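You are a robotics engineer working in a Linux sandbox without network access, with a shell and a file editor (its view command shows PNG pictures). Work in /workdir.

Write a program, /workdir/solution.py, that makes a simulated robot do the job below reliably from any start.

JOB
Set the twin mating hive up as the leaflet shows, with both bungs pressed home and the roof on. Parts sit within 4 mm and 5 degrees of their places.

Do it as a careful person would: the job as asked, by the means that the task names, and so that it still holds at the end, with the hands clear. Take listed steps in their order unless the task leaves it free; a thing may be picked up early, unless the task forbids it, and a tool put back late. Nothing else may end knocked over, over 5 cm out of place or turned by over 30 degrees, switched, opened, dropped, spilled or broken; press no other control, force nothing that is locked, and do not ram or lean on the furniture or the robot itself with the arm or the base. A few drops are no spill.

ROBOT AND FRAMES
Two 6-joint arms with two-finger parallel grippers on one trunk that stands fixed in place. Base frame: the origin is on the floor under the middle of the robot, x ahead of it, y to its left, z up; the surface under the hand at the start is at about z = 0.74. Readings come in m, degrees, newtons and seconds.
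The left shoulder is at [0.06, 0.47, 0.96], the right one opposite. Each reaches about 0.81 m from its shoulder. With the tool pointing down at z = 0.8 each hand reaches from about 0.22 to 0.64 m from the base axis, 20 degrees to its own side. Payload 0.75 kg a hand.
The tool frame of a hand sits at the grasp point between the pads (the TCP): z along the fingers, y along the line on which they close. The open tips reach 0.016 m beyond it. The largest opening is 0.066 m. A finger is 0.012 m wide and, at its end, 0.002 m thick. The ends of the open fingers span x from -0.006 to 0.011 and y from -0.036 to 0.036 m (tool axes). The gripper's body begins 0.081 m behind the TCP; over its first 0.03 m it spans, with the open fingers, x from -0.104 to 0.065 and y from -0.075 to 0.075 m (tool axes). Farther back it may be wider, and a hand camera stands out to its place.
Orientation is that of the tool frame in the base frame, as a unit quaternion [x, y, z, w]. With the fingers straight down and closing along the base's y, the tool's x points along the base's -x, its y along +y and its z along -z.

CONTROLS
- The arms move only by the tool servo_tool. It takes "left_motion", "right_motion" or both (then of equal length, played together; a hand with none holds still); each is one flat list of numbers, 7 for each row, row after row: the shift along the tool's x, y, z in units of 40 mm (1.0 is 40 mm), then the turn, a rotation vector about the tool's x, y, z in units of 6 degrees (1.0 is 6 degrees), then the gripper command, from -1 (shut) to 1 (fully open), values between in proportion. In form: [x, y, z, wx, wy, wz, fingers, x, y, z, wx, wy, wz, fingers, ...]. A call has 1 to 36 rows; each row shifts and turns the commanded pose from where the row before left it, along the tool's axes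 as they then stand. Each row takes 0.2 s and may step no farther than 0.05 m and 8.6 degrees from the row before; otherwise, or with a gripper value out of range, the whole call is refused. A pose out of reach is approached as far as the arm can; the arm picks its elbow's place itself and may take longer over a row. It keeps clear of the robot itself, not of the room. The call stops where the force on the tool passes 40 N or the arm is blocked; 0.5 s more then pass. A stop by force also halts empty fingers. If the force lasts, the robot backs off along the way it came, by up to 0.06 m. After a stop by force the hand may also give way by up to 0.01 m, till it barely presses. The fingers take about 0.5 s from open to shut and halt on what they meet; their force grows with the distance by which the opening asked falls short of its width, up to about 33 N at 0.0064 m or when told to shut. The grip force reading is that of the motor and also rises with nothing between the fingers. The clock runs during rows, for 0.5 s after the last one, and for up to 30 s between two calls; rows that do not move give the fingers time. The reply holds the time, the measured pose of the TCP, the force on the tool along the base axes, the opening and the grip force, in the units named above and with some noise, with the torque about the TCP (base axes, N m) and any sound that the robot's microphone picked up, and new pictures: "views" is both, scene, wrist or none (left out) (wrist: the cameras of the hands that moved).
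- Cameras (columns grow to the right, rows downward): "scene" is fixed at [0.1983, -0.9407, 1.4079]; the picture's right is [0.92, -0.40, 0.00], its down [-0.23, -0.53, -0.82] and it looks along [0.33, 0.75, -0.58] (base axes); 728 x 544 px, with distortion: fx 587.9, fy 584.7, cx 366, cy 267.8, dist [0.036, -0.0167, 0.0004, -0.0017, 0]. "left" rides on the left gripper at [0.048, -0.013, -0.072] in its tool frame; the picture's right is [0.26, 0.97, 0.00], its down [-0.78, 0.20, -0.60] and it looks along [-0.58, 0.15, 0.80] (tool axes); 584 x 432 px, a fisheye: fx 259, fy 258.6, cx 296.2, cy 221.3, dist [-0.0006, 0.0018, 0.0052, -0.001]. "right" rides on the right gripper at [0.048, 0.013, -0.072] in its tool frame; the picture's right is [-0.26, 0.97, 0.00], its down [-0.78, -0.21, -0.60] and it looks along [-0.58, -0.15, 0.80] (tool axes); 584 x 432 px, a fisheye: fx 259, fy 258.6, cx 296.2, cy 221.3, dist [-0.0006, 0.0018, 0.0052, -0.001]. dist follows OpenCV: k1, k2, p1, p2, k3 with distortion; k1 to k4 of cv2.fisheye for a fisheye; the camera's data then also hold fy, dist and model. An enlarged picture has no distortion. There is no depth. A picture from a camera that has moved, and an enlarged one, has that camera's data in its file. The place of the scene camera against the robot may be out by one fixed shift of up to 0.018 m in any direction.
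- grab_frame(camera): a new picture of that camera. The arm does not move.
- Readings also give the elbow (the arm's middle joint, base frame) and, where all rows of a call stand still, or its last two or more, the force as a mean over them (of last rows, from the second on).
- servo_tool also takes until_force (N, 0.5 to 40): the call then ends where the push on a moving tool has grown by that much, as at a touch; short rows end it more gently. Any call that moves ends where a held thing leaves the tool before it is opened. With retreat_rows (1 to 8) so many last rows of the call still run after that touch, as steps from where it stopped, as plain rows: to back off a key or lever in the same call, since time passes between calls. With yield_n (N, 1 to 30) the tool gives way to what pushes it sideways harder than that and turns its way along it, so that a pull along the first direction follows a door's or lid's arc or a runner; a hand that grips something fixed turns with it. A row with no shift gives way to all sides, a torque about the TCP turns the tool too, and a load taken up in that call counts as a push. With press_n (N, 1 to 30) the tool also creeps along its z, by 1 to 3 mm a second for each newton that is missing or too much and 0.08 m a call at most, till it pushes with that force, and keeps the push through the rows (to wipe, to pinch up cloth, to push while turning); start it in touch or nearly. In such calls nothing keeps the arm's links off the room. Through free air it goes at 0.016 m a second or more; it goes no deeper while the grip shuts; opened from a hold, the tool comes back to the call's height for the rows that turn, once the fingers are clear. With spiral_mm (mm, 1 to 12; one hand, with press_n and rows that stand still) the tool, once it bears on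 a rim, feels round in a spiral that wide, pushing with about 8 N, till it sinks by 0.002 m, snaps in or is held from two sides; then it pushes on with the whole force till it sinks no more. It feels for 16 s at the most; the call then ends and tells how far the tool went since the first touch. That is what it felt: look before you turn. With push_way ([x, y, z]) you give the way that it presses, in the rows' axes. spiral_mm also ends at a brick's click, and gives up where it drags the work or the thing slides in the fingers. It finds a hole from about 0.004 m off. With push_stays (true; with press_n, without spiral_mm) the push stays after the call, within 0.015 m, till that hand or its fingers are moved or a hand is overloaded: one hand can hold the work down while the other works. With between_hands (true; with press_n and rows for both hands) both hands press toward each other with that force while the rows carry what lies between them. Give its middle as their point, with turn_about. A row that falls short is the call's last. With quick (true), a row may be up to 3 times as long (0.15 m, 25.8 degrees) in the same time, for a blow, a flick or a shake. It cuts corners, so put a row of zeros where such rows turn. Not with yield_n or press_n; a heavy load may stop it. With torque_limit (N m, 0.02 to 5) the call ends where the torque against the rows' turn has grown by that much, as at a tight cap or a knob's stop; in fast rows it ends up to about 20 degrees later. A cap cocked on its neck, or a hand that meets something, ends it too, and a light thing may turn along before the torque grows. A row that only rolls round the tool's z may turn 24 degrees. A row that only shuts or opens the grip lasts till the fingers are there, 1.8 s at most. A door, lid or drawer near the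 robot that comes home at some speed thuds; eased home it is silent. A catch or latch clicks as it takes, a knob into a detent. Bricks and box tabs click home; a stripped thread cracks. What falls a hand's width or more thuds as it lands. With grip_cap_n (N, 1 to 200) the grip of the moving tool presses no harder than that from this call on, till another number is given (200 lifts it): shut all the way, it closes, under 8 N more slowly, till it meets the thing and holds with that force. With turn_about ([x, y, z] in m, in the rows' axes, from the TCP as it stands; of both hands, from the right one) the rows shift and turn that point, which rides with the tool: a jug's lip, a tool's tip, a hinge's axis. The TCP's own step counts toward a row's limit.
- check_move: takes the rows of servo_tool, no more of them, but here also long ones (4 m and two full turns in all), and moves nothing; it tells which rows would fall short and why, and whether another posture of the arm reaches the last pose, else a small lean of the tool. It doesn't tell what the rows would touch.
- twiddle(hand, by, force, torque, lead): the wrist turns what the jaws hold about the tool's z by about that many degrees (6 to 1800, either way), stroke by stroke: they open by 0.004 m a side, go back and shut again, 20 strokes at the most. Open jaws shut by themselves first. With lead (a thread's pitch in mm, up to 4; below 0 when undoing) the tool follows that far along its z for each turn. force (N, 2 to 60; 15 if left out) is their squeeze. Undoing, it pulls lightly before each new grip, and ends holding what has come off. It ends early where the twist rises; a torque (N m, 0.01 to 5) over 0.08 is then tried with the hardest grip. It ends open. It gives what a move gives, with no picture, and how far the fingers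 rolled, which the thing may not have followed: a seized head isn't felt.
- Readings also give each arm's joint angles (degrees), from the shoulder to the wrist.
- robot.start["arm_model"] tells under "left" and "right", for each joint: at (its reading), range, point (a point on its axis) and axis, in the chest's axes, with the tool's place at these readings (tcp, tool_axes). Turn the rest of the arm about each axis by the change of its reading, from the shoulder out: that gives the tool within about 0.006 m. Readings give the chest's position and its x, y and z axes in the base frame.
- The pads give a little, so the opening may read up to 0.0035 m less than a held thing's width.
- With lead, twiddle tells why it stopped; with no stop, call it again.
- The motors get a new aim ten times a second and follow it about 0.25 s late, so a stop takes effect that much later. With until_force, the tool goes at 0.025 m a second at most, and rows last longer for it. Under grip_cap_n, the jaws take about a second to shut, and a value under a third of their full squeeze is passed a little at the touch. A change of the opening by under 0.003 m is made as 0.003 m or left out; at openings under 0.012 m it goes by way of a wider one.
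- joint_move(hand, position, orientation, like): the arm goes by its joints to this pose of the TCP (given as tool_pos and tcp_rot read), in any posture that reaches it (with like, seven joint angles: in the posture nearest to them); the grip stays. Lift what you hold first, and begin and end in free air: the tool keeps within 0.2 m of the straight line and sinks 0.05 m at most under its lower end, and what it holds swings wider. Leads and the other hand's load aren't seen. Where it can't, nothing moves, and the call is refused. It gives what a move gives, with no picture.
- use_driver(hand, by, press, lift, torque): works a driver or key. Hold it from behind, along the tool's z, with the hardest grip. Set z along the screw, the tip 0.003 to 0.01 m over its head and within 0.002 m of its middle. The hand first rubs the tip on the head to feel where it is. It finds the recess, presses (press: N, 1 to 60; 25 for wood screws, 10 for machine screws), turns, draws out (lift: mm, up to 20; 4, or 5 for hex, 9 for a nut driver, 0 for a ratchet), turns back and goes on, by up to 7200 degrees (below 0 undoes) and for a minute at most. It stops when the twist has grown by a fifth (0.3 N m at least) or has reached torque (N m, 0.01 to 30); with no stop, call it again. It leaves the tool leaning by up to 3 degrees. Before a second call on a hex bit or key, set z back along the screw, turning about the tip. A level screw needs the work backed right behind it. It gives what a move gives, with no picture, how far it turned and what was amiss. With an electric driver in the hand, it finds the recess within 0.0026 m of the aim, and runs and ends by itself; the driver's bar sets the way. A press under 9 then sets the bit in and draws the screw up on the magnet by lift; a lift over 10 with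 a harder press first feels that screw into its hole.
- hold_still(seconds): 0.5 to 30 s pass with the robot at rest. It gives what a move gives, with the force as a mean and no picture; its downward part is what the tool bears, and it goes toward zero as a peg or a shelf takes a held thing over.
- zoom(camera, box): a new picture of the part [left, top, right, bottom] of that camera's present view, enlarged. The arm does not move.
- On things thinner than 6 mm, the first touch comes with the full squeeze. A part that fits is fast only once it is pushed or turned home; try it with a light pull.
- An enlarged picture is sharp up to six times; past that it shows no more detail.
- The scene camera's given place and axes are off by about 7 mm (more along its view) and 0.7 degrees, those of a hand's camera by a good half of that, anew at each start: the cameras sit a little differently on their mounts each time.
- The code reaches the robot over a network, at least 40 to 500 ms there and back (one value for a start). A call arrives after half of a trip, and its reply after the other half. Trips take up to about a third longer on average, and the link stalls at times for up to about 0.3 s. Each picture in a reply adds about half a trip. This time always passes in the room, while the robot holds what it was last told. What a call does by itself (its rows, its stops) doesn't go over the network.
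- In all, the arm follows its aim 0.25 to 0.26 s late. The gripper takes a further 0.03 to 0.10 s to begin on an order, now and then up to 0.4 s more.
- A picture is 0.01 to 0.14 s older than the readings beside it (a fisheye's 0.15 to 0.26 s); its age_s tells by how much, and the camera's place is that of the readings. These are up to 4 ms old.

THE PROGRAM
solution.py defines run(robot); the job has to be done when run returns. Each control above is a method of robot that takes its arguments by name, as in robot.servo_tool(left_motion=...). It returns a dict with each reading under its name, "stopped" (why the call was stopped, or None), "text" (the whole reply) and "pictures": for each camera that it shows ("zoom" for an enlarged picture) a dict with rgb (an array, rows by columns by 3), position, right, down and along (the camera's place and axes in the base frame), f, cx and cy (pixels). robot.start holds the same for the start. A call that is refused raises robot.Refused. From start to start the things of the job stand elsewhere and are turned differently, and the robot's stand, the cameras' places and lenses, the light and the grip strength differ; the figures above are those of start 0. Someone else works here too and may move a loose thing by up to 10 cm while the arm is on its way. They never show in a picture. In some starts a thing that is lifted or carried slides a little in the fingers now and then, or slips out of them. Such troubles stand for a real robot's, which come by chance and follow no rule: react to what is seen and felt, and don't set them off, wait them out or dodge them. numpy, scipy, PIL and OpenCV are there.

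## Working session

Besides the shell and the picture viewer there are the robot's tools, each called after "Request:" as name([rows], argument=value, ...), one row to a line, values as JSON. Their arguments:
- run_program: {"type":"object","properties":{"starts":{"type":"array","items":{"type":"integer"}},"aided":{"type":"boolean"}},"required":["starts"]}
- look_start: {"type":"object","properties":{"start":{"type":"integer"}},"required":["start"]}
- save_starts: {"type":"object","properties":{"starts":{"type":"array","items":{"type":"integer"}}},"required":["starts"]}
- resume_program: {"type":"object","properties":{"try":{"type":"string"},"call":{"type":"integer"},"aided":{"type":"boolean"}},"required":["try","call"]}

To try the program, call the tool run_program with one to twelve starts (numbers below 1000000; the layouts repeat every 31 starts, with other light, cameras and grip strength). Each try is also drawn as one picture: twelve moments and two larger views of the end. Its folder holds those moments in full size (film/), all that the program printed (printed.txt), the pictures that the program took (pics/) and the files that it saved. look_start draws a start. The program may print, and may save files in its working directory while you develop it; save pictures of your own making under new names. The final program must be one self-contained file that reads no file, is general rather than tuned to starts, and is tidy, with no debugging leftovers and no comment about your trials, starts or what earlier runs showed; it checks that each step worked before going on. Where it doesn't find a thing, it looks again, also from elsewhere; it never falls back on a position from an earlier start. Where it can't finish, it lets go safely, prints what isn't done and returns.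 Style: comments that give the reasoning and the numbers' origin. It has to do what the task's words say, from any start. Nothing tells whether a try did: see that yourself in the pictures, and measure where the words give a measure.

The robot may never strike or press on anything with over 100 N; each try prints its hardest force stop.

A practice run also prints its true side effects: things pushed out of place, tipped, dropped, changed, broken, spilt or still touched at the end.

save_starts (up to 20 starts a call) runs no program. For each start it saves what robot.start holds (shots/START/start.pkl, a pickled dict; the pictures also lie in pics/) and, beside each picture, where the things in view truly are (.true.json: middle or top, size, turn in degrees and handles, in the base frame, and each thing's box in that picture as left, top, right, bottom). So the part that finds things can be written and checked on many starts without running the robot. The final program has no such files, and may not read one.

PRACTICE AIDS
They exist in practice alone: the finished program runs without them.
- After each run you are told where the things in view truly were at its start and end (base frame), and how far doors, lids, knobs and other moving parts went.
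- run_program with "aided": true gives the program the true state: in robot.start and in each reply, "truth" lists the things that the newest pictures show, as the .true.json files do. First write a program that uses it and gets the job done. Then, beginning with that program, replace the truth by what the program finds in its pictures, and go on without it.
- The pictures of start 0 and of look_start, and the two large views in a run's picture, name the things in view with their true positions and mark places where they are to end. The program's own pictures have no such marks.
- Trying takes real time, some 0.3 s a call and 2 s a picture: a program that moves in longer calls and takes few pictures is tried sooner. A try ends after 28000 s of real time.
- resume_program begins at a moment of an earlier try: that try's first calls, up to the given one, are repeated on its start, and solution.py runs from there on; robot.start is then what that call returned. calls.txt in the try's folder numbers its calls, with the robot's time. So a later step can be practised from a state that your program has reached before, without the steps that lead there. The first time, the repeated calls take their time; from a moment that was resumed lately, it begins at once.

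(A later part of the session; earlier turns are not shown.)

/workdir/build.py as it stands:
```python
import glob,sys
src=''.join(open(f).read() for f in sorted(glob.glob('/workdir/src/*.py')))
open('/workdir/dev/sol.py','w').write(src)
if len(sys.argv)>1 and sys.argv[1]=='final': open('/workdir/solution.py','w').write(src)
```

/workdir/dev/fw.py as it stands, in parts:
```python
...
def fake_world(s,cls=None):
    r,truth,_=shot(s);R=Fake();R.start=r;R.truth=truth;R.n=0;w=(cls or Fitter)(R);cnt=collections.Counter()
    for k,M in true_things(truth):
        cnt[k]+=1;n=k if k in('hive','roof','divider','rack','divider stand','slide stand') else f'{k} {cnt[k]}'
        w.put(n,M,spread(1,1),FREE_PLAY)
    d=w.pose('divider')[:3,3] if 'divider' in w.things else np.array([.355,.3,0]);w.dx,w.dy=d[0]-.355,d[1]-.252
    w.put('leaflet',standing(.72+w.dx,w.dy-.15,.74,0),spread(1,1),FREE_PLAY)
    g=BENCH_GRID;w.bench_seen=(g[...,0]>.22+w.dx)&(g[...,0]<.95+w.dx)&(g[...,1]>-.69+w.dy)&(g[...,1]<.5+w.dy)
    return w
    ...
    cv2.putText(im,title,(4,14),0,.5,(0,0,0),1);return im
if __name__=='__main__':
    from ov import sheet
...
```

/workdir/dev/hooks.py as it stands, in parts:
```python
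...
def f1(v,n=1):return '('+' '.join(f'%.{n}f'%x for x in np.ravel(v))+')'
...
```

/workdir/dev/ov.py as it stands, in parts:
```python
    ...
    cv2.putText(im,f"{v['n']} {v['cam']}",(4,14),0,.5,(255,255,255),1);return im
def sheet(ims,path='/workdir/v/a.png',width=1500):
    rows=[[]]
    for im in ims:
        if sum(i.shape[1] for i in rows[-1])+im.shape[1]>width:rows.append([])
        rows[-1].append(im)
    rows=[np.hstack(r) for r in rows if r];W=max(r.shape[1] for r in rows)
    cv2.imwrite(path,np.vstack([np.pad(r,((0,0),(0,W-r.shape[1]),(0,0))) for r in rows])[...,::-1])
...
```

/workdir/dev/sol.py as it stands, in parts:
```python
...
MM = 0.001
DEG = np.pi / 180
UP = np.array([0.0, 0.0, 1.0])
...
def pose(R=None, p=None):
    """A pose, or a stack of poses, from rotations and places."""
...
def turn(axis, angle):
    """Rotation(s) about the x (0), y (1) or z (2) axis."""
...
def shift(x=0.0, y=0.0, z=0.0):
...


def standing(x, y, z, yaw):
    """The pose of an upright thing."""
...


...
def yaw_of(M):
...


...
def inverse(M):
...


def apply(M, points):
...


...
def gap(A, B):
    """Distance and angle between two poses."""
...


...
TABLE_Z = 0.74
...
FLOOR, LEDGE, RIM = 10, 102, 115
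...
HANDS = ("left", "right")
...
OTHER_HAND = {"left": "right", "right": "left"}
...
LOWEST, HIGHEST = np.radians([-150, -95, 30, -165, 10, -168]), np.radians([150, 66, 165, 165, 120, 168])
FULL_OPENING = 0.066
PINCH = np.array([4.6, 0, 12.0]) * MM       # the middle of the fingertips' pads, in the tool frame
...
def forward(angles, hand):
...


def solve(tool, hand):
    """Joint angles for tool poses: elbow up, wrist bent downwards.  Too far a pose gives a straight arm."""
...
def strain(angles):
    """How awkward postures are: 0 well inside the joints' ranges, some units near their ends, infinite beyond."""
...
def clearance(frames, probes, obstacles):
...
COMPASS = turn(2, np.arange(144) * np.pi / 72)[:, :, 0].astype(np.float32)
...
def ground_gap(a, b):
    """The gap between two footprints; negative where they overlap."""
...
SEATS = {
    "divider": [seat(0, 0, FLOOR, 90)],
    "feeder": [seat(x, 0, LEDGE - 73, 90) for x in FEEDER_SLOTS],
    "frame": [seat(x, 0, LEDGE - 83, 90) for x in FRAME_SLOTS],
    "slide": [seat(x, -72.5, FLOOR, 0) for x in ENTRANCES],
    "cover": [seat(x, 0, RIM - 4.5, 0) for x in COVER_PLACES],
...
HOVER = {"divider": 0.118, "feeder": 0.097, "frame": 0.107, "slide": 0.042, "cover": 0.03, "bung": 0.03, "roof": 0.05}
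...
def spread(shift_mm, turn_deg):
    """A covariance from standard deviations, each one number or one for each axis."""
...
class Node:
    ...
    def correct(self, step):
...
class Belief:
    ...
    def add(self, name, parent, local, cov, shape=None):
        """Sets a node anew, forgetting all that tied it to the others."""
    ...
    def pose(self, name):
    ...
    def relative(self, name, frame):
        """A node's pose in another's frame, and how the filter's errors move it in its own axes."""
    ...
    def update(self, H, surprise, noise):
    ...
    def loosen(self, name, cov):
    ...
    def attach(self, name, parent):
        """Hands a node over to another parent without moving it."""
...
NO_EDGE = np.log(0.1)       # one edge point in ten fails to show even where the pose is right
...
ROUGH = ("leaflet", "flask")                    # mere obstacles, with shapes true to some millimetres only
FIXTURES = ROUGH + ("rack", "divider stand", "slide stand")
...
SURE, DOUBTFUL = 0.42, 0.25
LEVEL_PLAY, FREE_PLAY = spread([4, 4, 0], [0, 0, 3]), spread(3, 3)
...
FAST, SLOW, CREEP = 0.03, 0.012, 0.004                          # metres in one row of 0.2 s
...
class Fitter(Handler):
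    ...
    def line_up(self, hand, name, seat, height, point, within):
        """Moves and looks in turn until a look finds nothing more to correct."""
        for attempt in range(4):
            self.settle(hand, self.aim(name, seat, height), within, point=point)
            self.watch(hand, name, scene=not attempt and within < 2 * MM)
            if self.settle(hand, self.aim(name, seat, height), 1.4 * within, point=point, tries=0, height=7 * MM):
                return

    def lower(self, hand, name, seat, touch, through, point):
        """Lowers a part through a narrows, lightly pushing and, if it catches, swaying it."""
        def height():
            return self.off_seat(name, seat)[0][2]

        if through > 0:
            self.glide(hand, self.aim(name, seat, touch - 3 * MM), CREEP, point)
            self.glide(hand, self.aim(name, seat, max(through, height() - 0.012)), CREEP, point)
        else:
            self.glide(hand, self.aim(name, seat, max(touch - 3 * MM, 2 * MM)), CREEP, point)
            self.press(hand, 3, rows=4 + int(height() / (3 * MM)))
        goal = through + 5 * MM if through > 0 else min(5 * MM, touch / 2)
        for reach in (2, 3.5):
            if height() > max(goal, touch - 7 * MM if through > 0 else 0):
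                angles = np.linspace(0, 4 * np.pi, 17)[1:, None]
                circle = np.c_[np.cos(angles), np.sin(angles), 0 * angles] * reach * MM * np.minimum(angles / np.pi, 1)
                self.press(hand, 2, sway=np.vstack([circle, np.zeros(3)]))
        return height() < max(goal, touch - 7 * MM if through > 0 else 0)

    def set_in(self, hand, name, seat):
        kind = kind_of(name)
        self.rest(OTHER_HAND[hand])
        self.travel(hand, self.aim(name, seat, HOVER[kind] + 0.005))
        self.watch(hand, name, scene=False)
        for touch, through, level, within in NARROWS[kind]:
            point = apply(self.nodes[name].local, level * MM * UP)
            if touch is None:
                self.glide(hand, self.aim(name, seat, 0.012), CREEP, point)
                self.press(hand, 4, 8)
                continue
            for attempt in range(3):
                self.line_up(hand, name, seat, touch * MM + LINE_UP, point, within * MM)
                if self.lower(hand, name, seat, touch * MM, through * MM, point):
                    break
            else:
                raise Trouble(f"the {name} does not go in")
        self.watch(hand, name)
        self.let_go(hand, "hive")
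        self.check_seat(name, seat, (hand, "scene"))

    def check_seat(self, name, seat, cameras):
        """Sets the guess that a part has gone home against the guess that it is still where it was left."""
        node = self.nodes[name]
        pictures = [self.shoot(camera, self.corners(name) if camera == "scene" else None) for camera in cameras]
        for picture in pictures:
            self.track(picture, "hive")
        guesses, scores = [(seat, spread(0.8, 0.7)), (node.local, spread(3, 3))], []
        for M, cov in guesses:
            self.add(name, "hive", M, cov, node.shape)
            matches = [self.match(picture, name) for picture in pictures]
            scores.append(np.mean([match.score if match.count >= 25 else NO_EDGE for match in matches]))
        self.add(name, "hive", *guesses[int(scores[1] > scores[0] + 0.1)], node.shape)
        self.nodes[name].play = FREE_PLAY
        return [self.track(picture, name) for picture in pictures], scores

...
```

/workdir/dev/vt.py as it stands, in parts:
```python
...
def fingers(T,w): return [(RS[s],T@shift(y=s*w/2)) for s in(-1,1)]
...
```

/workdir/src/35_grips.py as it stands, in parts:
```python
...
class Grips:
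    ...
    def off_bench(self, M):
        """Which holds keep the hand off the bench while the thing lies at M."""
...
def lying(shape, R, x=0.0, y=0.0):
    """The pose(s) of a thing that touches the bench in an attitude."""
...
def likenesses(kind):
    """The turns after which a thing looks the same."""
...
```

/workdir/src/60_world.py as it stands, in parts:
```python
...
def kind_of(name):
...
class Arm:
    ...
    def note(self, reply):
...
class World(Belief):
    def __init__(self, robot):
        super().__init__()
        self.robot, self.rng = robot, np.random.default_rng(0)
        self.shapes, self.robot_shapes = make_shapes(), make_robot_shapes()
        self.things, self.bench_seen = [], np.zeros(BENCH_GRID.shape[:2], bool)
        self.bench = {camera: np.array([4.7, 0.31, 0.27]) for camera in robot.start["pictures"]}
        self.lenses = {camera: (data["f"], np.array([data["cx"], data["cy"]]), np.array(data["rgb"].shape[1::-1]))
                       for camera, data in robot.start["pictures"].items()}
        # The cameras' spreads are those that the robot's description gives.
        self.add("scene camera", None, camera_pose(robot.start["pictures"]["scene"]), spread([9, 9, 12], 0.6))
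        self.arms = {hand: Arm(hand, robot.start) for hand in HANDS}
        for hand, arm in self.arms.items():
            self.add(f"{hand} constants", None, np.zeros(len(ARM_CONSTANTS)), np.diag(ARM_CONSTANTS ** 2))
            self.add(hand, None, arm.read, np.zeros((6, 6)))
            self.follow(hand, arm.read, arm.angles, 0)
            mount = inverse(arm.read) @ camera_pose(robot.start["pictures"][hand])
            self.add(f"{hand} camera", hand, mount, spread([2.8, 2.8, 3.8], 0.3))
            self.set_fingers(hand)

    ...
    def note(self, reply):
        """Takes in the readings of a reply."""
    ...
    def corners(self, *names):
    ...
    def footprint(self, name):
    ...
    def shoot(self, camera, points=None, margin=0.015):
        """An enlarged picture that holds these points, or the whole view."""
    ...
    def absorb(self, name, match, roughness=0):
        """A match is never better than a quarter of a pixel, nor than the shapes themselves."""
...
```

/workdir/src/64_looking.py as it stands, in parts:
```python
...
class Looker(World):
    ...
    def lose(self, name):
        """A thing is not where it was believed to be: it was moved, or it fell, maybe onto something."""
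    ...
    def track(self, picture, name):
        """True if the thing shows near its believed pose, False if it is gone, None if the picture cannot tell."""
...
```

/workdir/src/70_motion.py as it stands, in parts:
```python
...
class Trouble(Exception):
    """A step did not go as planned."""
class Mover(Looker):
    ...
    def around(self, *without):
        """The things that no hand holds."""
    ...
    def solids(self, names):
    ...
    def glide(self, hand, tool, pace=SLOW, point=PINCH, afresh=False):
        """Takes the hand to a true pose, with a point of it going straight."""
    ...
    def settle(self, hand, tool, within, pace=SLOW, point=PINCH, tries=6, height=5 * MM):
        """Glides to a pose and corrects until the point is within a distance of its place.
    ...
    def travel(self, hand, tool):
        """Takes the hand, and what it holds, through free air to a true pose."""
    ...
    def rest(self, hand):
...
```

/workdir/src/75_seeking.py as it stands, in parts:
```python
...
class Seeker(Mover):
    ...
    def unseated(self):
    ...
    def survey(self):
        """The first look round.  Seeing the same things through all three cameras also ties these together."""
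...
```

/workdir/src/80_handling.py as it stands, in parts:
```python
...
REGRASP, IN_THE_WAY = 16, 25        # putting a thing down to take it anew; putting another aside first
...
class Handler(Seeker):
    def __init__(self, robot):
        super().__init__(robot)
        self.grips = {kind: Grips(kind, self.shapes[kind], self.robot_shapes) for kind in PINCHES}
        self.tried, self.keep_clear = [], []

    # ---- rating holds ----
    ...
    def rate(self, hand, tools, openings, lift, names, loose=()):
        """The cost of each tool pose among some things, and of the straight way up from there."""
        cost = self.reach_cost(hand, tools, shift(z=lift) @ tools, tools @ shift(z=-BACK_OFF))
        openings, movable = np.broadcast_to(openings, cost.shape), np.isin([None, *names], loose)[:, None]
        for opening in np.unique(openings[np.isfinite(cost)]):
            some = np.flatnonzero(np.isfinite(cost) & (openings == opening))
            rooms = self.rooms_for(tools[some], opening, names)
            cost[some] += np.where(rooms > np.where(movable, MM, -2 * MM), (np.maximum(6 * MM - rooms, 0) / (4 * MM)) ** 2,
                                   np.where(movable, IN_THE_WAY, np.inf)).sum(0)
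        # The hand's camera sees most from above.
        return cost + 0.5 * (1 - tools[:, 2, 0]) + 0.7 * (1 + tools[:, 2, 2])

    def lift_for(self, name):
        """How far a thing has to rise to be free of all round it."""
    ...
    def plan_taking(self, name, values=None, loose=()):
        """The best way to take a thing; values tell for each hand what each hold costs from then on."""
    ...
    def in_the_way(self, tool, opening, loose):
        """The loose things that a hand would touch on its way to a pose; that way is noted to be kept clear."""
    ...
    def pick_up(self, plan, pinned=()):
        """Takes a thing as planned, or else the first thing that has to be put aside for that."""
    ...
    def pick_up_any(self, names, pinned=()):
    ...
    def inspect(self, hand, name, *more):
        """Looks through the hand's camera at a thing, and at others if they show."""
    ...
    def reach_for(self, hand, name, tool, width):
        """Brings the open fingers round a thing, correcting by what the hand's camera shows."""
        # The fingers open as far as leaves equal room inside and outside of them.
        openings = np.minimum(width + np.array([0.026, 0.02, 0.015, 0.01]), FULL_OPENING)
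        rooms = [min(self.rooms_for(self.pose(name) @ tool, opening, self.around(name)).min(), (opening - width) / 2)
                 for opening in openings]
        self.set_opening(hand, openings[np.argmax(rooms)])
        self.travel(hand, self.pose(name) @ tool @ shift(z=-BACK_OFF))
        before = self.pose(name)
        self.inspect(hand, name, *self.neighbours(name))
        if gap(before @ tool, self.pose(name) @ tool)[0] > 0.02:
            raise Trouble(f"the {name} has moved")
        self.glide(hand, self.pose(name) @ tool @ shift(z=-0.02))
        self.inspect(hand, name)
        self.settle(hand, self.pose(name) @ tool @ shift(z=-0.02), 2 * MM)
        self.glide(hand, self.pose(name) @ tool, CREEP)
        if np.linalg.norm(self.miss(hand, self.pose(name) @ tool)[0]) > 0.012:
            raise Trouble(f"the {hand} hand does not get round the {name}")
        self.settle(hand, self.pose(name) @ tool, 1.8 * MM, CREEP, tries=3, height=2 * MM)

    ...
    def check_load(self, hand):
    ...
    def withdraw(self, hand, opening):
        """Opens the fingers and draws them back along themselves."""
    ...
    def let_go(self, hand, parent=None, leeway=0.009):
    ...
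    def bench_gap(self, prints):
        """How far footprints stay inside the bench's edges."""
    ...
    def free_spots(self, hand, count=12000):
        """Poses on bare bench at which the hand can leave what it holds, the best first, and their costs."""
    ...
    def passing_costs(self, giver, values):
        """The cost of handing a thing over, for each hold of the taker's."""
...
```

```bash
cd /workdir && python - <<'E'
def sub(path,a,b,count=1):
    s=open(path).read();assert a in s,(path,a);open(path,'w').write(s.replace(a,b,count))
p='src/80_handling.py'
sub(p,"np.isin([None, *names], loose)[:, None]","np.array([[name in loose] for name in (None, *names)])")
sub(p,"        self.keep_clear = []\n        self.inspect(hand, name)","        self.inspect(hand, name)")
E
cat > src/85_fitting.py <<'E'


# ---------------------------------------------------------------------------------------------
# Setting the parts into the hive.
# ---------------------------------------------------------------------------------------------

# A part goes through one or two narrows on its way down.  For each: the height over its seat at
# which it would first touch, the height by which it is through, the level of the edge that has to
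# enter, and how exactly that is lined up (mm).
NARROWS = {
    "divider": [(105, 85, 0, 0.8)],
    "feeder": [(86, 60, 0, 2.5), (13, 0, 73, 1)],
    "frame": [(96, 70, 0, 2.5), (13, 0, 83, 1)],
    "slide": [(32, 0, 0, 0.8)],
    "cover": [(4.5, 0, 0, 1)],
    "bung": [(6, 0, 0, 0.8)],
    "roof": [(21, 0, 0, 1.2)],
}
LINE_UP = 9 * MM        # the height of a hand is good to about 5 mm
FINGERTIP = np.array([4.6, 0, 15.5]) * MM

Seat = collections.namedtuple("Seat", "base local")


class Fitter(Handler):
    def seat_pose(self, seat):
        return self.pose(seat.base) @ seat.local

    def free_seats(self, kind):
        seats = [Seat("hive", M) for M in SEATS[kind]]
        if kind == "bung":
            # A bung follows its cover's hole: its 6 mm stem goes into a board whose top is at 10 mm.
            seats = [Seat(name, shift(z=4 * MM)) for name in self.seated if kind_of(name) == "cover"]
        taken = [self.seat_pose(seat)[:3, 3] for name, seat in self.seated.items() if kind_of(name) == kind]
        return [seat for seat in seats if all(np.linalg.norm(self.seat_pose(seat)[:3, 3] - place) > 0.01 for place in taken)]

    def setting_costs(self, hand, kind, tools, widths, names, loose=()):
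        """For each hold the cost of its best free seat, and that seat."""
        # Any turn of a bung is as good as another: its holds cover them all, a single hold needs them all.
        turns = likenesses(kind)[:1 if kind == "bung" and len(tools) > 1 else None]
        seats = [Seat(base, local @ turned) for base, local in self.free_seats(kind) for turned in turns]
        # Beside a frame there is little room for the fingers; it may drop the last bit.
        raised = shift(z=3 * MM * (kind in ("frame", "feeder")))
        costs = np.array([self.rate(hand, raised @ self.seat_pose(seat) @ tools, widths + 0.003, HOVER[kind], names, loose)
                          for seat in seats])
        return costs.min(0), [seats[index] for index in costs.argmin(0)]

    def values(self, kind, loose=()):
        """For each hand and hold: what it still costs to get a part into a seat; and the best such setting."""
        grips, values, settings = self.grips[kind], {}, []
        names = [name for name in self.around() if kind_of(name) != kind or name in self.seated]
        tools, widths = grips.tools[grips.fit], grips.widths[grips.fit]
        for hand in HANDS:
            values[hand] = np.full(len(grips.tools), np.inf)
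            costs, seats = self.setting_costs(hand, kind, tools, widths, names, loose)
            values[hand][grips.fit], best = costs, np.argmin(costs)
            settings.append((costs[best], self.seat_pose(seats[best]) @ tools[best], widths[best] + 0.003))
        if kind == "bung":
            heights = apply(grips.tools, -UP)[:, 2:].round(3), grips.tools[:, 2, :1].round(3)
            alike = (heights[0] == heights[0].T) & (heights[1] == heights[1].T)
            values = {hand: np.where(alike, value, np.inf).min(1) for hand, value in values.items()}
        for _ in range(2):
            values = {hand: np.minimum(values[hand], (grips.passing_costs + values[OTHER_HAND[hand]] + grips.costs).min(1))
                      for hand in HANDS}
        return values, min(settings, key=lambda setting: setting[0])

    def regrasp_cost(self, kind, values):
        """What it costs to go on from a hold by putting the part down on the bench first."""
        grips = self.grips[kind]
        costs = [(value + grips.costs)[grips.off_bench(lying(self.shapes[kind], turn(0, tilt * DEG)))].min()
                 for tilt in RESTS.get(kind, ()) for value in values.values()]
        return REGRASP + min(costs, default=np.inf)

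    def fetch(self, kind):
        """Takes a part of a kind, or something that is in its way."""
        values, (cost, *_) = self.values(kind)
        if not np.isfinite(cost):
            cost, tool, opening = self.values(kind, self.loose())[1]
            blockers = self.in_the_way(tool, opening, self.loose())
            if not np.isfinite(cost) or not blockers:
                raise Trouble(f"no hand can reach the place of a {kind}")
            return self.pick_up_any(blockers)
        values = {hand: np.minimum(value, self.regrasp_cost(kind, values)) for hand, value in values.items()}
        names = [name for name in self.unseated() if kind_of(name) == kind]
        # One that lies amiss in the hive comes first.
        amiss = [name for name in names if ground_gap(self.footprint(name), self.footprint("hive")) < -0.01]
        plans = [self.plan_taking(name, values, self.loose(name)) for name in amiss or names]
        self.pick_up(min(plans, key=lambda plan: plan.cost))

    def deliver(self, hand):
        """Sets a held part in its seat, or else brings it into a better hold."""
        arm = self.arms[hand]
        kind, held = kind_of(arm.load), inverse(self.nodes[arm.load].local)
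        (cost,), (seat,) = self.setting_costs(hand, kind, held[None], arm.width, self.around())
        if cost > 8:
            values = self.values(kind)[0]
            passing, regrasp = self.passing_costs(hand, values), self.regrasp_cost(kind, values)
            if passing.min() < min(cost - 3, regrasp):
                return self.pass_on(hand, passing)
            if regrasp < cost or not np.isfinite(cost):
                return self.put_down(hand, values)
        self.set_in(hand, arm.load, seat)

    def off_seat(self, name, seat):
        """A part's shift and turn off a seat; a bung may be turned any way about its axis."""
        M = self.relative(name, seat.base)[0]
        turned = Rotation.from_matrix(M[:3, :3] @ seat.local[:3, :3].T).as_rotvec()
        return M[:3, 3] - seat.local[:3, 3], turned * [1, 1, kind_of(name) != "bung"]

    def watch(self, hand, name, seat, scene=True):
        """Looks at a held part and its seat together, through the hand's camera and the scene's."""
        bases = sorted({"hive", seat.base}, reverse=True)
        self.inspect(hand, name, *bases)
        if scene:
            self.look("scene", [*bases, name], self.corners(name))

    def aim(self, name, seat, height):
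        return shift(z=height) @ self.seat_pose(seat) @ inverse(self.nodes[name].local)

    def line_up(self, hand, name, seat, height, point, within):
        """Moves and looks in turn until a look finds nothing more to correct."""
        for attempt in range(4):
            self.settle(hand, self.aim(name, seat, height), within, point=point)
            self.watch(hand, name, seat, scene=not attempt and within < 2 * MM)
            if self.settle(hand, self.aim(name, seat, height), 1.4 * within, point=point, tries=0, height=7 * MM):
                return

    def lower(self, hand, name, seat, touch, through, point):
        """Lowers a part through a narrows, lightly pushing and, if it catches, swaying it."""
        def height():
            return self.off_seat(name, seat)[0][2]

        self.glide(hand, self.aim(name, seat, max(touch - 3 * MM, 2 * MM)), CREEP, point)
        if through:
            self.glide(hand, self.aim(name, seat, max(through, height() - 0.012)), CREEP, point)
        else:
            self.press(hand, 3, rows=4 + int(height() / (3 * MM)))
        goal = touch - 7 * MM if through else min(5 * MM, touch / 2)
        for reach in (2, 3.5):
            if height() > goal:
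                angles = np.linspace(0, 4 * np.pi, 17)[1:, None]
                circle = np.c_[np.cos(angles), np.sin(angles), 0 * angles] * reach * MM * np.minimum(angles / np.pi, 1)
                self.press(hand, 2, sway=np.vstack([circle, np.zeros(3)]))
        return height() < goal

    def set_in(self, hand, name, seat):
        kind = kind_of(name)
        self.rest(OTHER_HAND[hand])
        self.travel(hand, self.aim(name, seat, HOVER[kind] + 0.005))
        self.watch(hand, name, seat, scene=False)
        for touch, through, level, within in NARROWS[kind]:
            point = apply(self.nodes[name].local, level * MM * UP)
            for _ in range(3):
                self.line_up(hand, name, seat, touch * MM + LINE_UP, point, within * MM)
                if self.lower(hand, name, seat, touch * MM, through * MM, point):
                    break
            else:
                raise Trouble(f"the {name} does not go in")
        if kind == "divider":
            self.glide(hand, self.aim(name, seat, 0.012), CREEP)
            self.press(hand, 4, rows=8)
        self.watch(hand, name, seat)
        self.let_go(hand, seat.base)
        if kind == "bung":
            self.press_home(hand, name)
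        self.check_seat(name, seat, (hand, "scene"))

    def press_home(self, hand, name):
        """Pushes on the middle of a bung with shut fingers, as upright as the arm can hold them."""
        count, rng = 2000, self.rng
        self.set_opening(hand, 0)
        self.inspect(hand, name)
        tilts = rng.uniform(0, 60 * DEG, count)
        R = turn(2, rng.uniform(-np.pi, np.pi, count)) @ turn(1, np.pi - tilts) @ turn(2, rng.choice((0, np.pi), count))
        top = apply(self.pose(name), self.nodes[name].shape.high * UP)
        tools = pose(R, top) @ pose(p=-FINGERTIP)
        cost = self.rate(hand, tools, 0, 0.02, self.around(name)) + (tilts / (25 * DEG)) ** 2
        tool = tools[np.argmin(cost + gap(self.pose(hand), tools)[1])]
        tool = inverse(self.pose(name)) @ tool
        self.travel(hand, shift(z=0.025) @ self.pose(name) @ tool)
        self.inspect(hand, name)
        self.settle(hand, shift(z=LINE_UP) @ self.pose(name) @ tool, 2 * MM, point=FINGERTIP)
        self.glide(hand, self.pose(name) @ tool, CREEP, FINGERTIP)
        self.press(hand, 30, rows=12)
        self.glide(hand, shift(z=0.03) @ self.pose(hand), afresh=True)
        self.set_opening(hand, 0.05)

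    def check_seat(self, name, seat, cameras):
        """Sets the guess that a part has gone home against the guess that it is still where it was left."""
        node = self.nodes[name]
        pictures = [self.shoot(camera, self.corners(name) if camera == "scene" else None) for camera in cameras]
        for picture in pictures:
            self.track(picture, "hive")
        guesses, scores = [(seat.local, spread(0.8, 0.7)), (node.local, spread(3, 3))], []
        for M, cov in guesses:
            self.add(name, seat.base, M, cov, node.shape)
            matches = [self.match(picture, name) for picture in pictures]
            scores.append(np.mean([match.score if match.count >= 25 else NO_EDGE for match in matches]))
        self.add(name, seat.base, *guesses[int(scores[1] > scores[0] + 0.1)], node.shape)
        self.nodes[name].play = FREE_PLAY
        seen = [self.track(picture, name) for picture in pictures]
        off, turned = self.off_seat(name, seat)
        self.seated.pop(name, None)
        if not any(seen):
            self.lose(name)
            raise Trouble(f"the {name} does not show in its place")
        # The job allows 4 mm and 5 degrees; the rest is left for the error of seeing.
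        if np.linalg.norm(off) > 3.5 * MM or abs(off[2]) > 2.2 * MM or np.linalg.norm(turned) > 4 * DEG:
            raise Trouble(f"the {name} does not sit right")
        self.seated[name] = seat
E
cat > src/88_siting.py <<'E'


# ---------------------------------------------------------------------------------------------
# Siting the hive.  Where it stands, the arms may not reach all its seats, above all when its front
# faces away.  It is too heavy for one hand to lift, so it is drawn over the bench by a wall.
# ---------------------------------------------------------------------------------------------

SITE_STEP, SITE_TURN = 0.015, 7.5 * DEG
BERTH = 0.012           # the moving hive keeps this far from other things
MOVING, CLEARING = 25, 10       # the costs of moving the hive at all, and of each thing put aside for that


class Siter(Fitter):
    def fixed(self):
        return [name for name in self.around("hive") if name not in self.loose()]

    def taking_costs(self, hand, name, names):
        grips = self.grips[kind_of(name)]
        return grips.costs + self.rate(hand, self.pose(name) @ grips.tools, grips.widths + 0.01, self.lift_for(name), names)

    def entry_costs(self, kind):
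        """For each hand and hold: about what it costs to get a part of a kind into it."""
        grips, name = self.grips[kind], next(name for name in self.things if kind_of(name) == kind)
        costs = {hand: self.taking_costs(hand, name, []) for hand in HANDS}
        if kind in RESTS:
            costs = {hand: np.minimum(cost, REGRASP + grips.costs) for hand, cost in costs.items()}
        for _ in range(2):
            costs = {hand: np.minimum(costs[hand], (grips.passing_costs + costs[OTHER_HAND[hand]]).min(1) + grips.costs)
                     for hand in HANDS}
        return costs

    def building_costs(self, sites):
        """About what it costs to fill all seats, for each of a stack of the hive's poses."""
        total, hive = np.zeros(len(sites)), [(self.shapes["hive"], lying(self.shapes["hive"], np.eye(3)))]
        for kind, seats in SEATS.items():
            grips, entry = self.grips[kind], self.entry_costs(kind)
            usable = grips.fit & grips.off_bench(lying(self.shapes[kind], np.eye(3)))
            for seat in seats:
                tools = (seat @ likenesses(kind)[:2 - (kind == "bung"), None] @ grips.tools[usable]).reshape(-1, 4, 4)
                free = clearance(hive[0][1] @ shift(z=3 * MM) @ tools, grips.probes, hive) > 0
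                best = np.full(len(sites), np.inf)
                for hand in HANDS:
                    entries = np.resize(entry[hand][usable], len(tools))
                    holds = np.flatnonzero(free & np.isfinite(entries))
                    holds = holds[::1 + len(holds) // 90]
                    open_sites = np.flatnonzero(np.isfinite(total))
                    poses = sites[open_sites, None] @ tools[holds]
                    # An arm near the end of its reach is coarse, and the hive may yet shift a little.
                    cost = strain(solve(poses, hand))
                    near = np.isfinite(cost)
                    cost[near] = np.maximum(cost[near], strain(solve(shift(z=HOVER[kind]) @ poses[near], hand)))
                    cost = np.where(cost < 2.5, 2 * cost + entries[holds], np.inf)
                    if kind == "slide":
                        near = np.isfinite(cost)
                        cost[near] += np.where(clearance(poses[near], grips.probes[::3], self.solids(self.fixed())) > 0.01, 0, np.inf)
                    best[open_sites] = np.minimum(best[open_sites], cost.min(1, initial=np.inf))
                total += best
        return total

    def access_gaps(self, name, prints):
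        """For footprints of the hive: the room that they leave for a hand that takes a thing."""
        grips, gaps = self.grips[kind_of(name)], [np.full(len(prints), -1.0)]
        for hand in HANDS:
            holds = np.flatnonzero(self.taking_costs(hand, name, self.fixed()) < 8)
            for tool in self.pose(name) @ grips.tools[holds[::1 + len(holds) // 10]]:
                points = apply(tool, grips.probes[:, :3])
                gaps.append(ground_gap(prints, footprint(points[points[:, 2] < TABLE_Z + (RIM + 10) * MM])))
        gaps = np.max(gaps, axis=0)
        return np.where(gaps > -1, gaps, 1.0)

    def plan_site(self):
        """The hive's poses on its way to the best site; for each loose thing in that way, how soon it is."""
        M, hull = self.pose("hive"), self.shapes["hive"].hull
        steps = np.stack(np.meshgrid(np.arange(-16, 7), np.arange(-16, 17), np.arange(48), indexing="ij"), -1)
        cells = np.arange(steps.size // 3).reshape(steps.shape[:3])
        start, steps = cells[16, 16, 0], steps.reshape(-1, 3)
        sites = standing(*(M[:2, 3] + SITE_STEP * steps[:, :2]).T, TABLE_Z, yaw_of(M) + SITE_TURN * steps[:, 2])
        prints = (footprint(hull @ np.swapaxes(sites[:48, :3, :3], 1, 2))[steps[:, 2]]
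                  + sites[:, :3, 3].astype(np.float32) @ COMPASS.T)

        def too_near(gaps):
            return gaps < min(BERTH, gaps[start] - MM)

        gaps = [self.bench_gap(prints)] + [ground_gap(prints, self.footprint(name)) for name in self.fixed()]
        barred = np.any([too_near(gap) for gap in gaps], axis=0) | (abs(steps[:, :2] - [-5, 0]) >= [11, 16]).any(1)
        tight = sum((np.maximum(2.5 * BERTH - gap, 0) / BERTH) ** 2 for gap in gaps) / 3
        loose = self.loose()
        covers = np.array([too_near(ground_gap(prints, self.footprint(name))) for name in loose])
        prices = np.array([CLEARING if np.isfinite(self.plan_taking(name, None, self.loose(name)).cost) else 6 * CLEARING
                           for name in loose])
        sources, targets, weights = [], [], []
        for move in itertools.product((-1, 0, 1), repeat=3):
            a, b = cells.ravel(), np.roll(cells, move, (0, 1, 2)).ravel()
            a, b = a[~barred[a] & ~barred[b]], b[~barred[a] & ~barred[b]]
            sources.append(a)
            targets.append(b)
            weights.append(0.3 * np.linalg.norm(move) + tight[b] + prices @ (covers[:, b] & ~covers[:, a]))
        graph = csr_matrix((np.concatenate(weights), (np.concatenate(sources), np.concatenate(targets))), (cells.size,) * 2)
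        distances, previous = dijkstra(graph, indices=start, return_predecessors=True)

        ends = np.flatnonzero(np.isfinite(distances) & (steps % 2 == 0).all(1))
        shuts_in = np.array([self.access_gaps(name, prints[ends]) < 0 for name in loose]) & ~covers[:, ends]
        costs = distances[ends] + MOVING * (ends != start) + self.building_costs(sites[ends]) + prices @ shuts_in
        if not np.isfinite(costs.min()):
            raise Trouble("there is no site at which the hive can be built")
        path = [ends[np.argmin(costs)]]
        while path[0] != start:
            path.insert(0, previous[path[0]])
        blockers = {name: np.argmax(covered) if covered.any() else len(path) for name, covered, shut
                    in zip(loose, covers[:, path], shuts_in[:, np.argmin(costs)]) if covered.any() or shut}
        return sites[path], blockers

    def move_hive(self):
        """Does the next thing to get the hive to a good site; False if it is there."""
        path, blockers = self.plan_site()
        if len(path) == 1:
            return False
        plans = [self.plan_taking(name, None, self.loose(name)) for name in blockers]
        plans = [plan for plan in plans if np.isfinite(plan.cost)]
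        if plans:
            self.keep_clear += list(footprint(apply(path, self.shapes["hive"].hull)) + BERTH)
            self.pick_up(min(plans, key=lambda plan: plan.cost))
        else:
            self.drag(path[:min(blockers.values(), default=len(path))])
        return True

    def drag(self, path):
        """Draws the hive along a path, as far as one hold will do."""
        grips, plans = self.grips["hive"], []
        for hand in HANDS:
            holds, angles = np.arange(len(grips.tools)), solve(path[0] @ grips.tools, hand)
            # Fingers that lean along the wall have a longer hold on it, to turn it by.
            worst = grips.costs + 2 * abs(grips.tools[:, 2, 2] + 0.75)
            for count, M in enumerate(path):
                cost = self.rate(hand, M @ grips.tools[holds], 0.03, 0, self.around("hive"))
                now = solve(M @ grips.tools[holds], hand)
                good = (cost < 6) & (abs(now - angles).max(1) < 35 * DEG)
                holds, angles, worst = holds[good], now[good], worst[good] + cost[good] / len(path)
                if not len(holds):
                    break
                plans.append((worst.min() - 1.5 * count, count, hand, holds[np.argmin(worst)]))
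        _, count, hand, grip = min(plans, default=(0, 0, None, None))
        if not count:
            raise Trouble("no hand can move the hive")
        self.rest(OTHER_HAND[hand])
        self.reach_for(hand, "hive", grips.tools[grip], grips.widths[grip])
        self.grip(hand, "hive", grip)
        self.haul(hand, path[1:count + 1])
        self.glide(hand, self.pose(hand), afresh=True)
        self.let_go(hand, leeway=0.016)
        self.inspect(hand, "hive")

    def haul(self, hand, path):
        """The hive trails the hand by some degrees, so the hand's camera corrects its lead as it goes."""
        node = self.nodes["hive"]
        for index, M in enumerate(path):
            for _ in range(3):
                self.glide(hand, M @ inverse(node.local), SLOW, node.local[:3, 3])
                if index % 2 == 0 or index == len(path) - 1:
                    self.loosen("hive", spread(1.5, 1.5))
                    self.check_load(hand)
                distance, angle = gap(self.pose("hive"), M)
                if distance < BERTH and angle < 6 * DEG:
                    break
            else:
                raise Trouble("the hive does not follow the hand")
E
cat > src/90_job.py <<'E'


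# ---------------------------------------------------------------------------------------------
# The job.  Each step is chosen afresh from what is believed, so after any trouble the program
# only has to get its hands clear and its belief right again.
# ---------------------------------------------------------------------------------------------

PATIENCE = 30           # steps without a part more in its seat


class Builder(Siter):
    def __init__(self, robot):
        super().__init__(robot)
        self.sited, self.sought = False, set()

    def next_kind(self):
        return next((kind for kind in SEATS if self.free_seats(kind)), None)

    def step(self):
        """Does the next thing that is to be done; False once there is none."""
        holder = next((hand for hand in HANDS if self.arms[hand].load), None)
        needed = [name for name in self.missing if name not in (*ROUGH, "slide stand")]
        if needed and not (holder and "hive" in self.things):
            self.seek(needed)
            if any(name in self.missing for name in needed):
                raise Trouble(f"the {next(name for name in needed if name in self.missing)} is nowhere to be seen")
        elif holder and self.sited and kind_of(self.arms[holder].load) == self.next_kind():
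            self.deliver(holder)
        elif holder:
            self.put_down(holder)
        elif self.next_kind():
            self.keep_clear = []
            self.review("scene", [name for name in self.unseated() if name not in FIXTURES])
            if any(name not in (*ROUGH, "slide stand") for name in self.missing):
                return True
            if self.sited:
                self.fetch(self.next_kind())
            else:
                self.sited = not self.move_hive()
        else:
            return False
        return True

    def refit(self, hand):
        """Finds a thing again that has turned or slid between the fingers."""
        name = self.arms[hand].load
        node, picture, about = self.nodes[name], self.shoot(hand), pose(p=PINCH)
        held, guesses = node.local, []
        for angle in sorted(np.arange(-100, 101, 20) * DEG, key=abs):
            node.local = about @ pose(turn(1, angle)) @ inverse(about) @ held
            match = self.match(picture, name, 6 * node.play)
            if match.count >= 25 and match.support > SURE:
                guesses.append((match.score - 0.2 * abs(angle), match))
        node.local = held
        if guesses:
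            match = max(guesses, key=lambda guess: guess[0])[1]
            node.local = self.nodes[f"{hand} camera"].local @ match.seen
            self.loosen(name, 4 * node.play)
            self.absorb(name, match)
        return bool(guesses)

    def recover(self):
        """Gets the hands clear of everything, and finds out what they still hold."""
        self.note(self.robot.hold_still(seconds=0.6))
        for hand, arm in sorted(self.arms.items(), key=lambda item: item[1].load is not None):
            with contextlib.suppress(Trouble):
                if arm.load and not self.holds(hand):
                    name, arm.load = arm.load, None
                    self.attach(name, None)
                    self.lose(name)
                if arm.load == "hive":
                    self.let_go(hand, leeway=0.016)
                elif arm.load:
                    if self.look(hand, [arm.load])[arm.load] is False:
                        self.refit(hand)
                    self.glide(hand, shift(z=self.lift_for(arm.load)) @ self.pose(hand), afresh=True)
                elif abs(arm.angles - arm.resting).max() > 12 * DEG:
                    self.withdraw(hand, max(arm.opening + 0.01, FULL_OPENING * (arm.fingers + 1) / 2))

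    def work(self):
        """Goes on step by step until the job is done or stops getting on; returns what was last amiss."""
        best, idle, amiss = 0, 0, None
        while idle < PATIENCE:
            try:
                if not self.step():
                    return None
            except (Trouble, self.robot.Refused) as trouble:
                amiss, idle = str(trouble), idle + 2
                self.recover()
            best, idle = max(best, len(self.seated)), 0 if len(self.seated) > best else idle + 1
        return amiss or "the work did not get on"

    def finish(self):
        """Leaves nothing in the hands and the hands clear."""
        for hand in HANDS:
            with contextlib.suppress(Trouble, self.robot.Refused):
                if self.arms[hand].load:
                    self.put_down(hand)
                self.rest(hand)


def run(robot):
    builder = Builder(robot)
    builder.survey()
    amiss = builder.work()
    builder.finish()
    if amiss:
        left = [kind for kind, seats in SEATS.items() if sum(kind_of(name) == kind for name in builder.seated) < len(seats)]
        print(f"Not done: {amiss}.  Still to be set: {', '.join(left)}.")
E
python build.py
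cat > dev/ps.py <<'E'
"""planning simulator: ideal execution on a fake world.  ps.py starts... (env J=jitter seed)"""
from fw import *
from ov import sheet
class Ideal(Builder):
    def say(s,*a):s.story.append(' '.join(map(str,a)))
    def seek(s,*a):raise Trouble('seek')
    def review(s,*a):pass
    def look(s,cam,names,*a):return dict.fromkeys(names,True)
    def recover(s):s.say('!!');s.bad+=1
    def set_opening(s,h,o):s.arms[h].opening=o
    def jump(s,h,tool):
        a=s.arms[h];a.read=a.command=tool;a.angles=solve(tool,h);s.nodes[h].local=tool
        assert (a.angles>LOWEST-8*DEG).all() and (a.angles<HIGHEST+8*DEG).all(),('range',np.degrees(a.angles))
    def play(s,h,path,*a,**k):s.jump(h,forward(path[-1],h))
    def press(s,*a,**k):pass
    def grip(s,h,name,g):
        G=s.grips[kind_of(name)];s.nodes[name].parent=h;s.nodes[name].local=inverse(G.tools[g]);s.arms[h].load=name;s.arms[h].width=s.arms[h].opening=G.widths[g]
    def take(s,p):s.say(f'{p.hand[0].upper()}:{p.name.replace(" ","")}[{p.cost:.0f}{"s" if not np.allclose(p.tool,s.grips[kind_of(p.name)].tools[p.grip]) else ""}]');super().take(p)
    def pass_on(s,*a):s.say('pass');super().pass_on(*a)
    def put_down(s,h,*a):
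        n=s.arms[h].load;super().put_down(h,*a);s.nodes[n].local=lying(s.nodes[n].shape,s.pose(n)[:3,:3],*s.pose(n)[:2,3]);s.say('down'+f1(s.pose(n)[:2,3],2))
    def haul(s,h,path):
        super().haul(h,path);s.say(f'DRAG{h[0]}{len(path)}'+f1(s.pose('hive')[:2,3],2)+'%.0f'%np.degrees(yaw_of(s.pose('hive'))))
    def set_in(s,h,n,seat):
        s.rest(OTHER_HAND[h]);s.travel(h,s.aim(n,seat,HOVER[kind_of(n)]+.005));s.glide(h,s.aim(n,seat,0));s.say('set%.0f'%np.degrees(s.arms[h].angles[2]));s.let_go(h,seat.base);s.seated[n]=seat
        if kind_of(n)=='bung':s.press_home(h,n)
    def step(s):
        try:
            was=s.sited;r=super().step()
            if s.sited and not was:s.pic=top(s,k=350)
            return r
        except Trouble as e:
            s.say('TROUBLE',e)
            if s.bad>2:raise StopIteration
            raise
def make(s):
    w=fake_world(s,Ideal);w.story=[];w.bad=0;w.missing={};w.robot.Refused=Trouble;w.pic=None
    for h in HANDS:w.jump(h,forward(w.arms[h].resting,h))
    return w
if __name__=='__main__':
    ims=[]
    for s in map(int,sys.argv[1:]):
        t=time.time();w=make(s);a=top(w,k=350,title=str(s))
        try:r=w.work()
        except StopIteration:r='FAILED'
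        print(s,r,'%.0fs'%(time.time()-t),' '.join(w.story),flush=True)
        ims+=[a]+([w.pic] if w.pic is not None else [])
    sheet(ims,os.environ.get('O','/workdir/v/a.png'),1000)
E
cd dev && OMP_NUM_THREADS=1 python ps.py 13 9
```

```text
13 FAILED 12s L:cover2[2] down(0.34 0.47) L:cover1[2] TROUBLE there is no room to put the cover 1 down !! TROUBLE there is no room to put the cover 1 down !! TROUBLE there is no room to put the cover 1 down !! TROUBLE there is no room to put the cover 1 down
9 FAILED 30s R:cover2[2] down(0.73 -0.39) L:cover1[2] down(0.37 0.52) DRAGl14(0.45 0.05)-170 L:divider[1] set82 L:feeder1[2] set63 L:feeder2[3] set65 L:frame4[1] set86 L:frame3[1] set68 L:frame1[2] set59 L:frame2[3] set62 R:slide2[10] pass set93 R:slide1[14] pass set123 L:cover1[2] set78 R:cover2[3] set86 R:bung1[1] set55 TROUBLE no hand can get at the bung 2 !! TROUBLE no hand can get at the bung 2 !! TROUBLE no hand can get at the bung 2 !! TROUBLE no hand can get at the bung 2
```

```bash
cd /workdir/dev && cat > t17.py <<'E'
from ps import *
import sol
for s in map(int,sys.argv[1:]):
    w=make(s);M=w.pose('hive');o=[]
    full=dict(SEATS)
    for k in full:
        sol.SEATS.clear();sol.SEATS[k]=full[k]
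        o.append(f'{k} %.0f'%w.building_costs(M[None])[0])
    sol.SEATS.clear();sol.SEATS.update(full)
    try:
        p,b=w.plan_site();e=p[-1];r=f'-> {len(p)} '+f1(e[:2,3],2)+'%.0f'%np.degrees(yaw_of(e))+' %.0f'%w.building_costs(e[None])[0]+' '+str(list(b))
    except Trouble as e:r=str(e)
    print(s,f1(M[:2,3],2),'%.0f'%np.degrees(yaw_of(M)),' '.join(o),r,flush=True)
E
(OMP_NUM_THREADS=1 python t17.py 0 1 2 3 4 5 6 7 8 9 > ../v/o1.txt 2>&1 & OMP_NUM_THREADS=1 python t17.py 10 11 12 13 14 15 16 17 18 19 > ../v/o2.txt 2>&1; wait); cat ../v/o1.txt ../v/o2.txt
```

```text
0 (0.58 -0.16) -179 divider 9 feeder inf frame inf slide inf cover 3 bung 4 roof 0 -> 13 (0.40 -0.04)-179 29 ['feeder 1', 'cover 1', 'cover 2']
1 (0.50 -0.09) -90 divider 9 feeder 11 frame 32 slide 26 cover 4 bung 1 roof 0 -> 9 (0.38 -0.06)-120 30 ['cover 1', 'cover 2']
2 (0.58 -0.09) -95 divider 9 feeder inf frame 39 slide 28 cover 4 bung 5 roof 1 -> 11 (0.43 -0.06)-110 39 ['cover 1', 'cover 2']
3 (0.63 0.05) -76 divider inf feeder inf frame inf slide 22 cover 17 bung inf roof 14 -> 13 (0.48 0.02)-151 37 ['cover 2']
4 (0.57 0.09) -107 divider 1 feeder 3 frame 31 slide 19 cover 3 bung 18 roof inf -> 7 (0.48 0.06)-122 38 ['cover 2']
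5 (0.56 0.01) -90 divider 3 feeder 10 frame 23 slide 25 cover 5 bung 17 roof 12 -> 5 (0.53 0.01)-120 41 ['cover 2']
6 (0.51 0.00) -91 divider 1 feeder 10 frame 18 slide 20 cover 4 bung 4 roof 1 -> 1 (0.51 0.00)-91 57 []
7 (0.57 -0.05) -90 divider 10 feeder 24 frame 33 slide 25 cover 5 bung 18 roof 2 -> 14 (0.39 0.07)-90 45 ['cover 1', 'cover 2']
8 (0.51 0.01) -89 divider 1 feeder 11 frame 18 slide 21 cover 4 bung 8 roof 2 -> 1 (0.51 0.01)-89 64 []
9 (0.60 0.05) 85 divider 4 feeder inf frame 46 slide inf cover 6 bung inf roof inf -> 15 (0.45 0.05)-170 31 ['cover 1', 'cover 2']
10 (0.56 0.06) -91 divider 1 feeder 11 frame 23 slide 19 cover 4 bung 34 roof 11 -> 1 (0.56 0.06)-91 102 []
11 (0.57 -0.01) -179 divider 5 feeder inf frame inf slide inf cover inf bung inf roof 2 -> 17 (0.39 -0.07)-119 13 ['cover 1', 'cover 2']
12 (0.52 -0.05) -91 divider 7 feeder 10 frame 26 slide 1 cover 3 bung 3 roof 0 -> 1 (0.52 -0.05)-91 51 []
13 (0.53 0.00) -89 divider 3 feeder 10 frame 20 slide 22 cover 4 bung 17 roof 2 -> 9 (0.41 0.03)-104 27 ['cover 1', 'cover 2']
14 (0.57 0.08) -62 divider 11 feeder inf frame 49 slide 25 cover 6 bung 32 roof 10 -> 18 (0.39 0.02)178 29 ['cover 1', 'cover 2']
15 (0.62 -0.05) 97 divider 10 feeder inf frame 40 slide inf cover 8 bung inf roof inf -> 13 (0.44 -0.02)-173 30 ['cover 1', 'cover 2']
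16 (0.62 -0.06) 8 divider inf feeder inf frame inf slide inf cover inf bung inf roof 16 -> 13 (0.44 -0.03)-7 26 ['cover 1', 'cover 2']
17 (0.56 0.01) -93 divider 3 feeder 16 frame 21 slide 20 cover 5 bung 20 roof 19 -> 13 (0.38 0.01)-108 28 ['cover 1', 'cover 2']
18 (0.62 0.12) 176 divider inf feeder inf frame inf slide inf cover inf bung 33 roof 10 -> 13 (0.44 0.06)-109 32 ['cover 1', 'cover 2', 'bung 2']
19 (0.66 -0.16) -104 divider 10 feeder inf frame inf slide 36 cover 4 bung inf roof 6 -> 15 (0.45 -0.13)-164 44 ['cover 1', 'cover 2']
```

```bash
cd /workdir/dev && cat > t18.py <<'E'
from ps import *
ims=[]
for s in map(int,sys.argv[1:]):
    w=make(s);p,b=w.plan_site();w.keep_clear=list(footprint(apply(p,w.shapes['hive'].hull))+BERTH)
    n='cover 1';ex=[('hive',p[-1])];cnt=[]
    for h in HANDS:
        g=w.grips['cover'];k=np.argmin(g.costs+2*abs(g.tools[:,2,2]+.85)-g.tools[:,2,0]);M=w.pose(n);nd=w.nodes[n]
        nd.parent=h;nd.local=inverse(g.tools[k]);w.arms[h].load=n;w.arms[h].width=.012
        S,c=w.free_spots(h);ex+=[(n,x) for x in S[:15]];cnt.append(len(S));w.arms[h].load=None;nd.parent=None;nd.local=M
    ims.append(top(w,ex,k=350,title=f'{s} {cnt}'))
sheet(ims)
E
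OMP_NUM_THREADS=1 python t18.py 0 3 9 11 13 15 16 18 19
```

```text
(no output)
```

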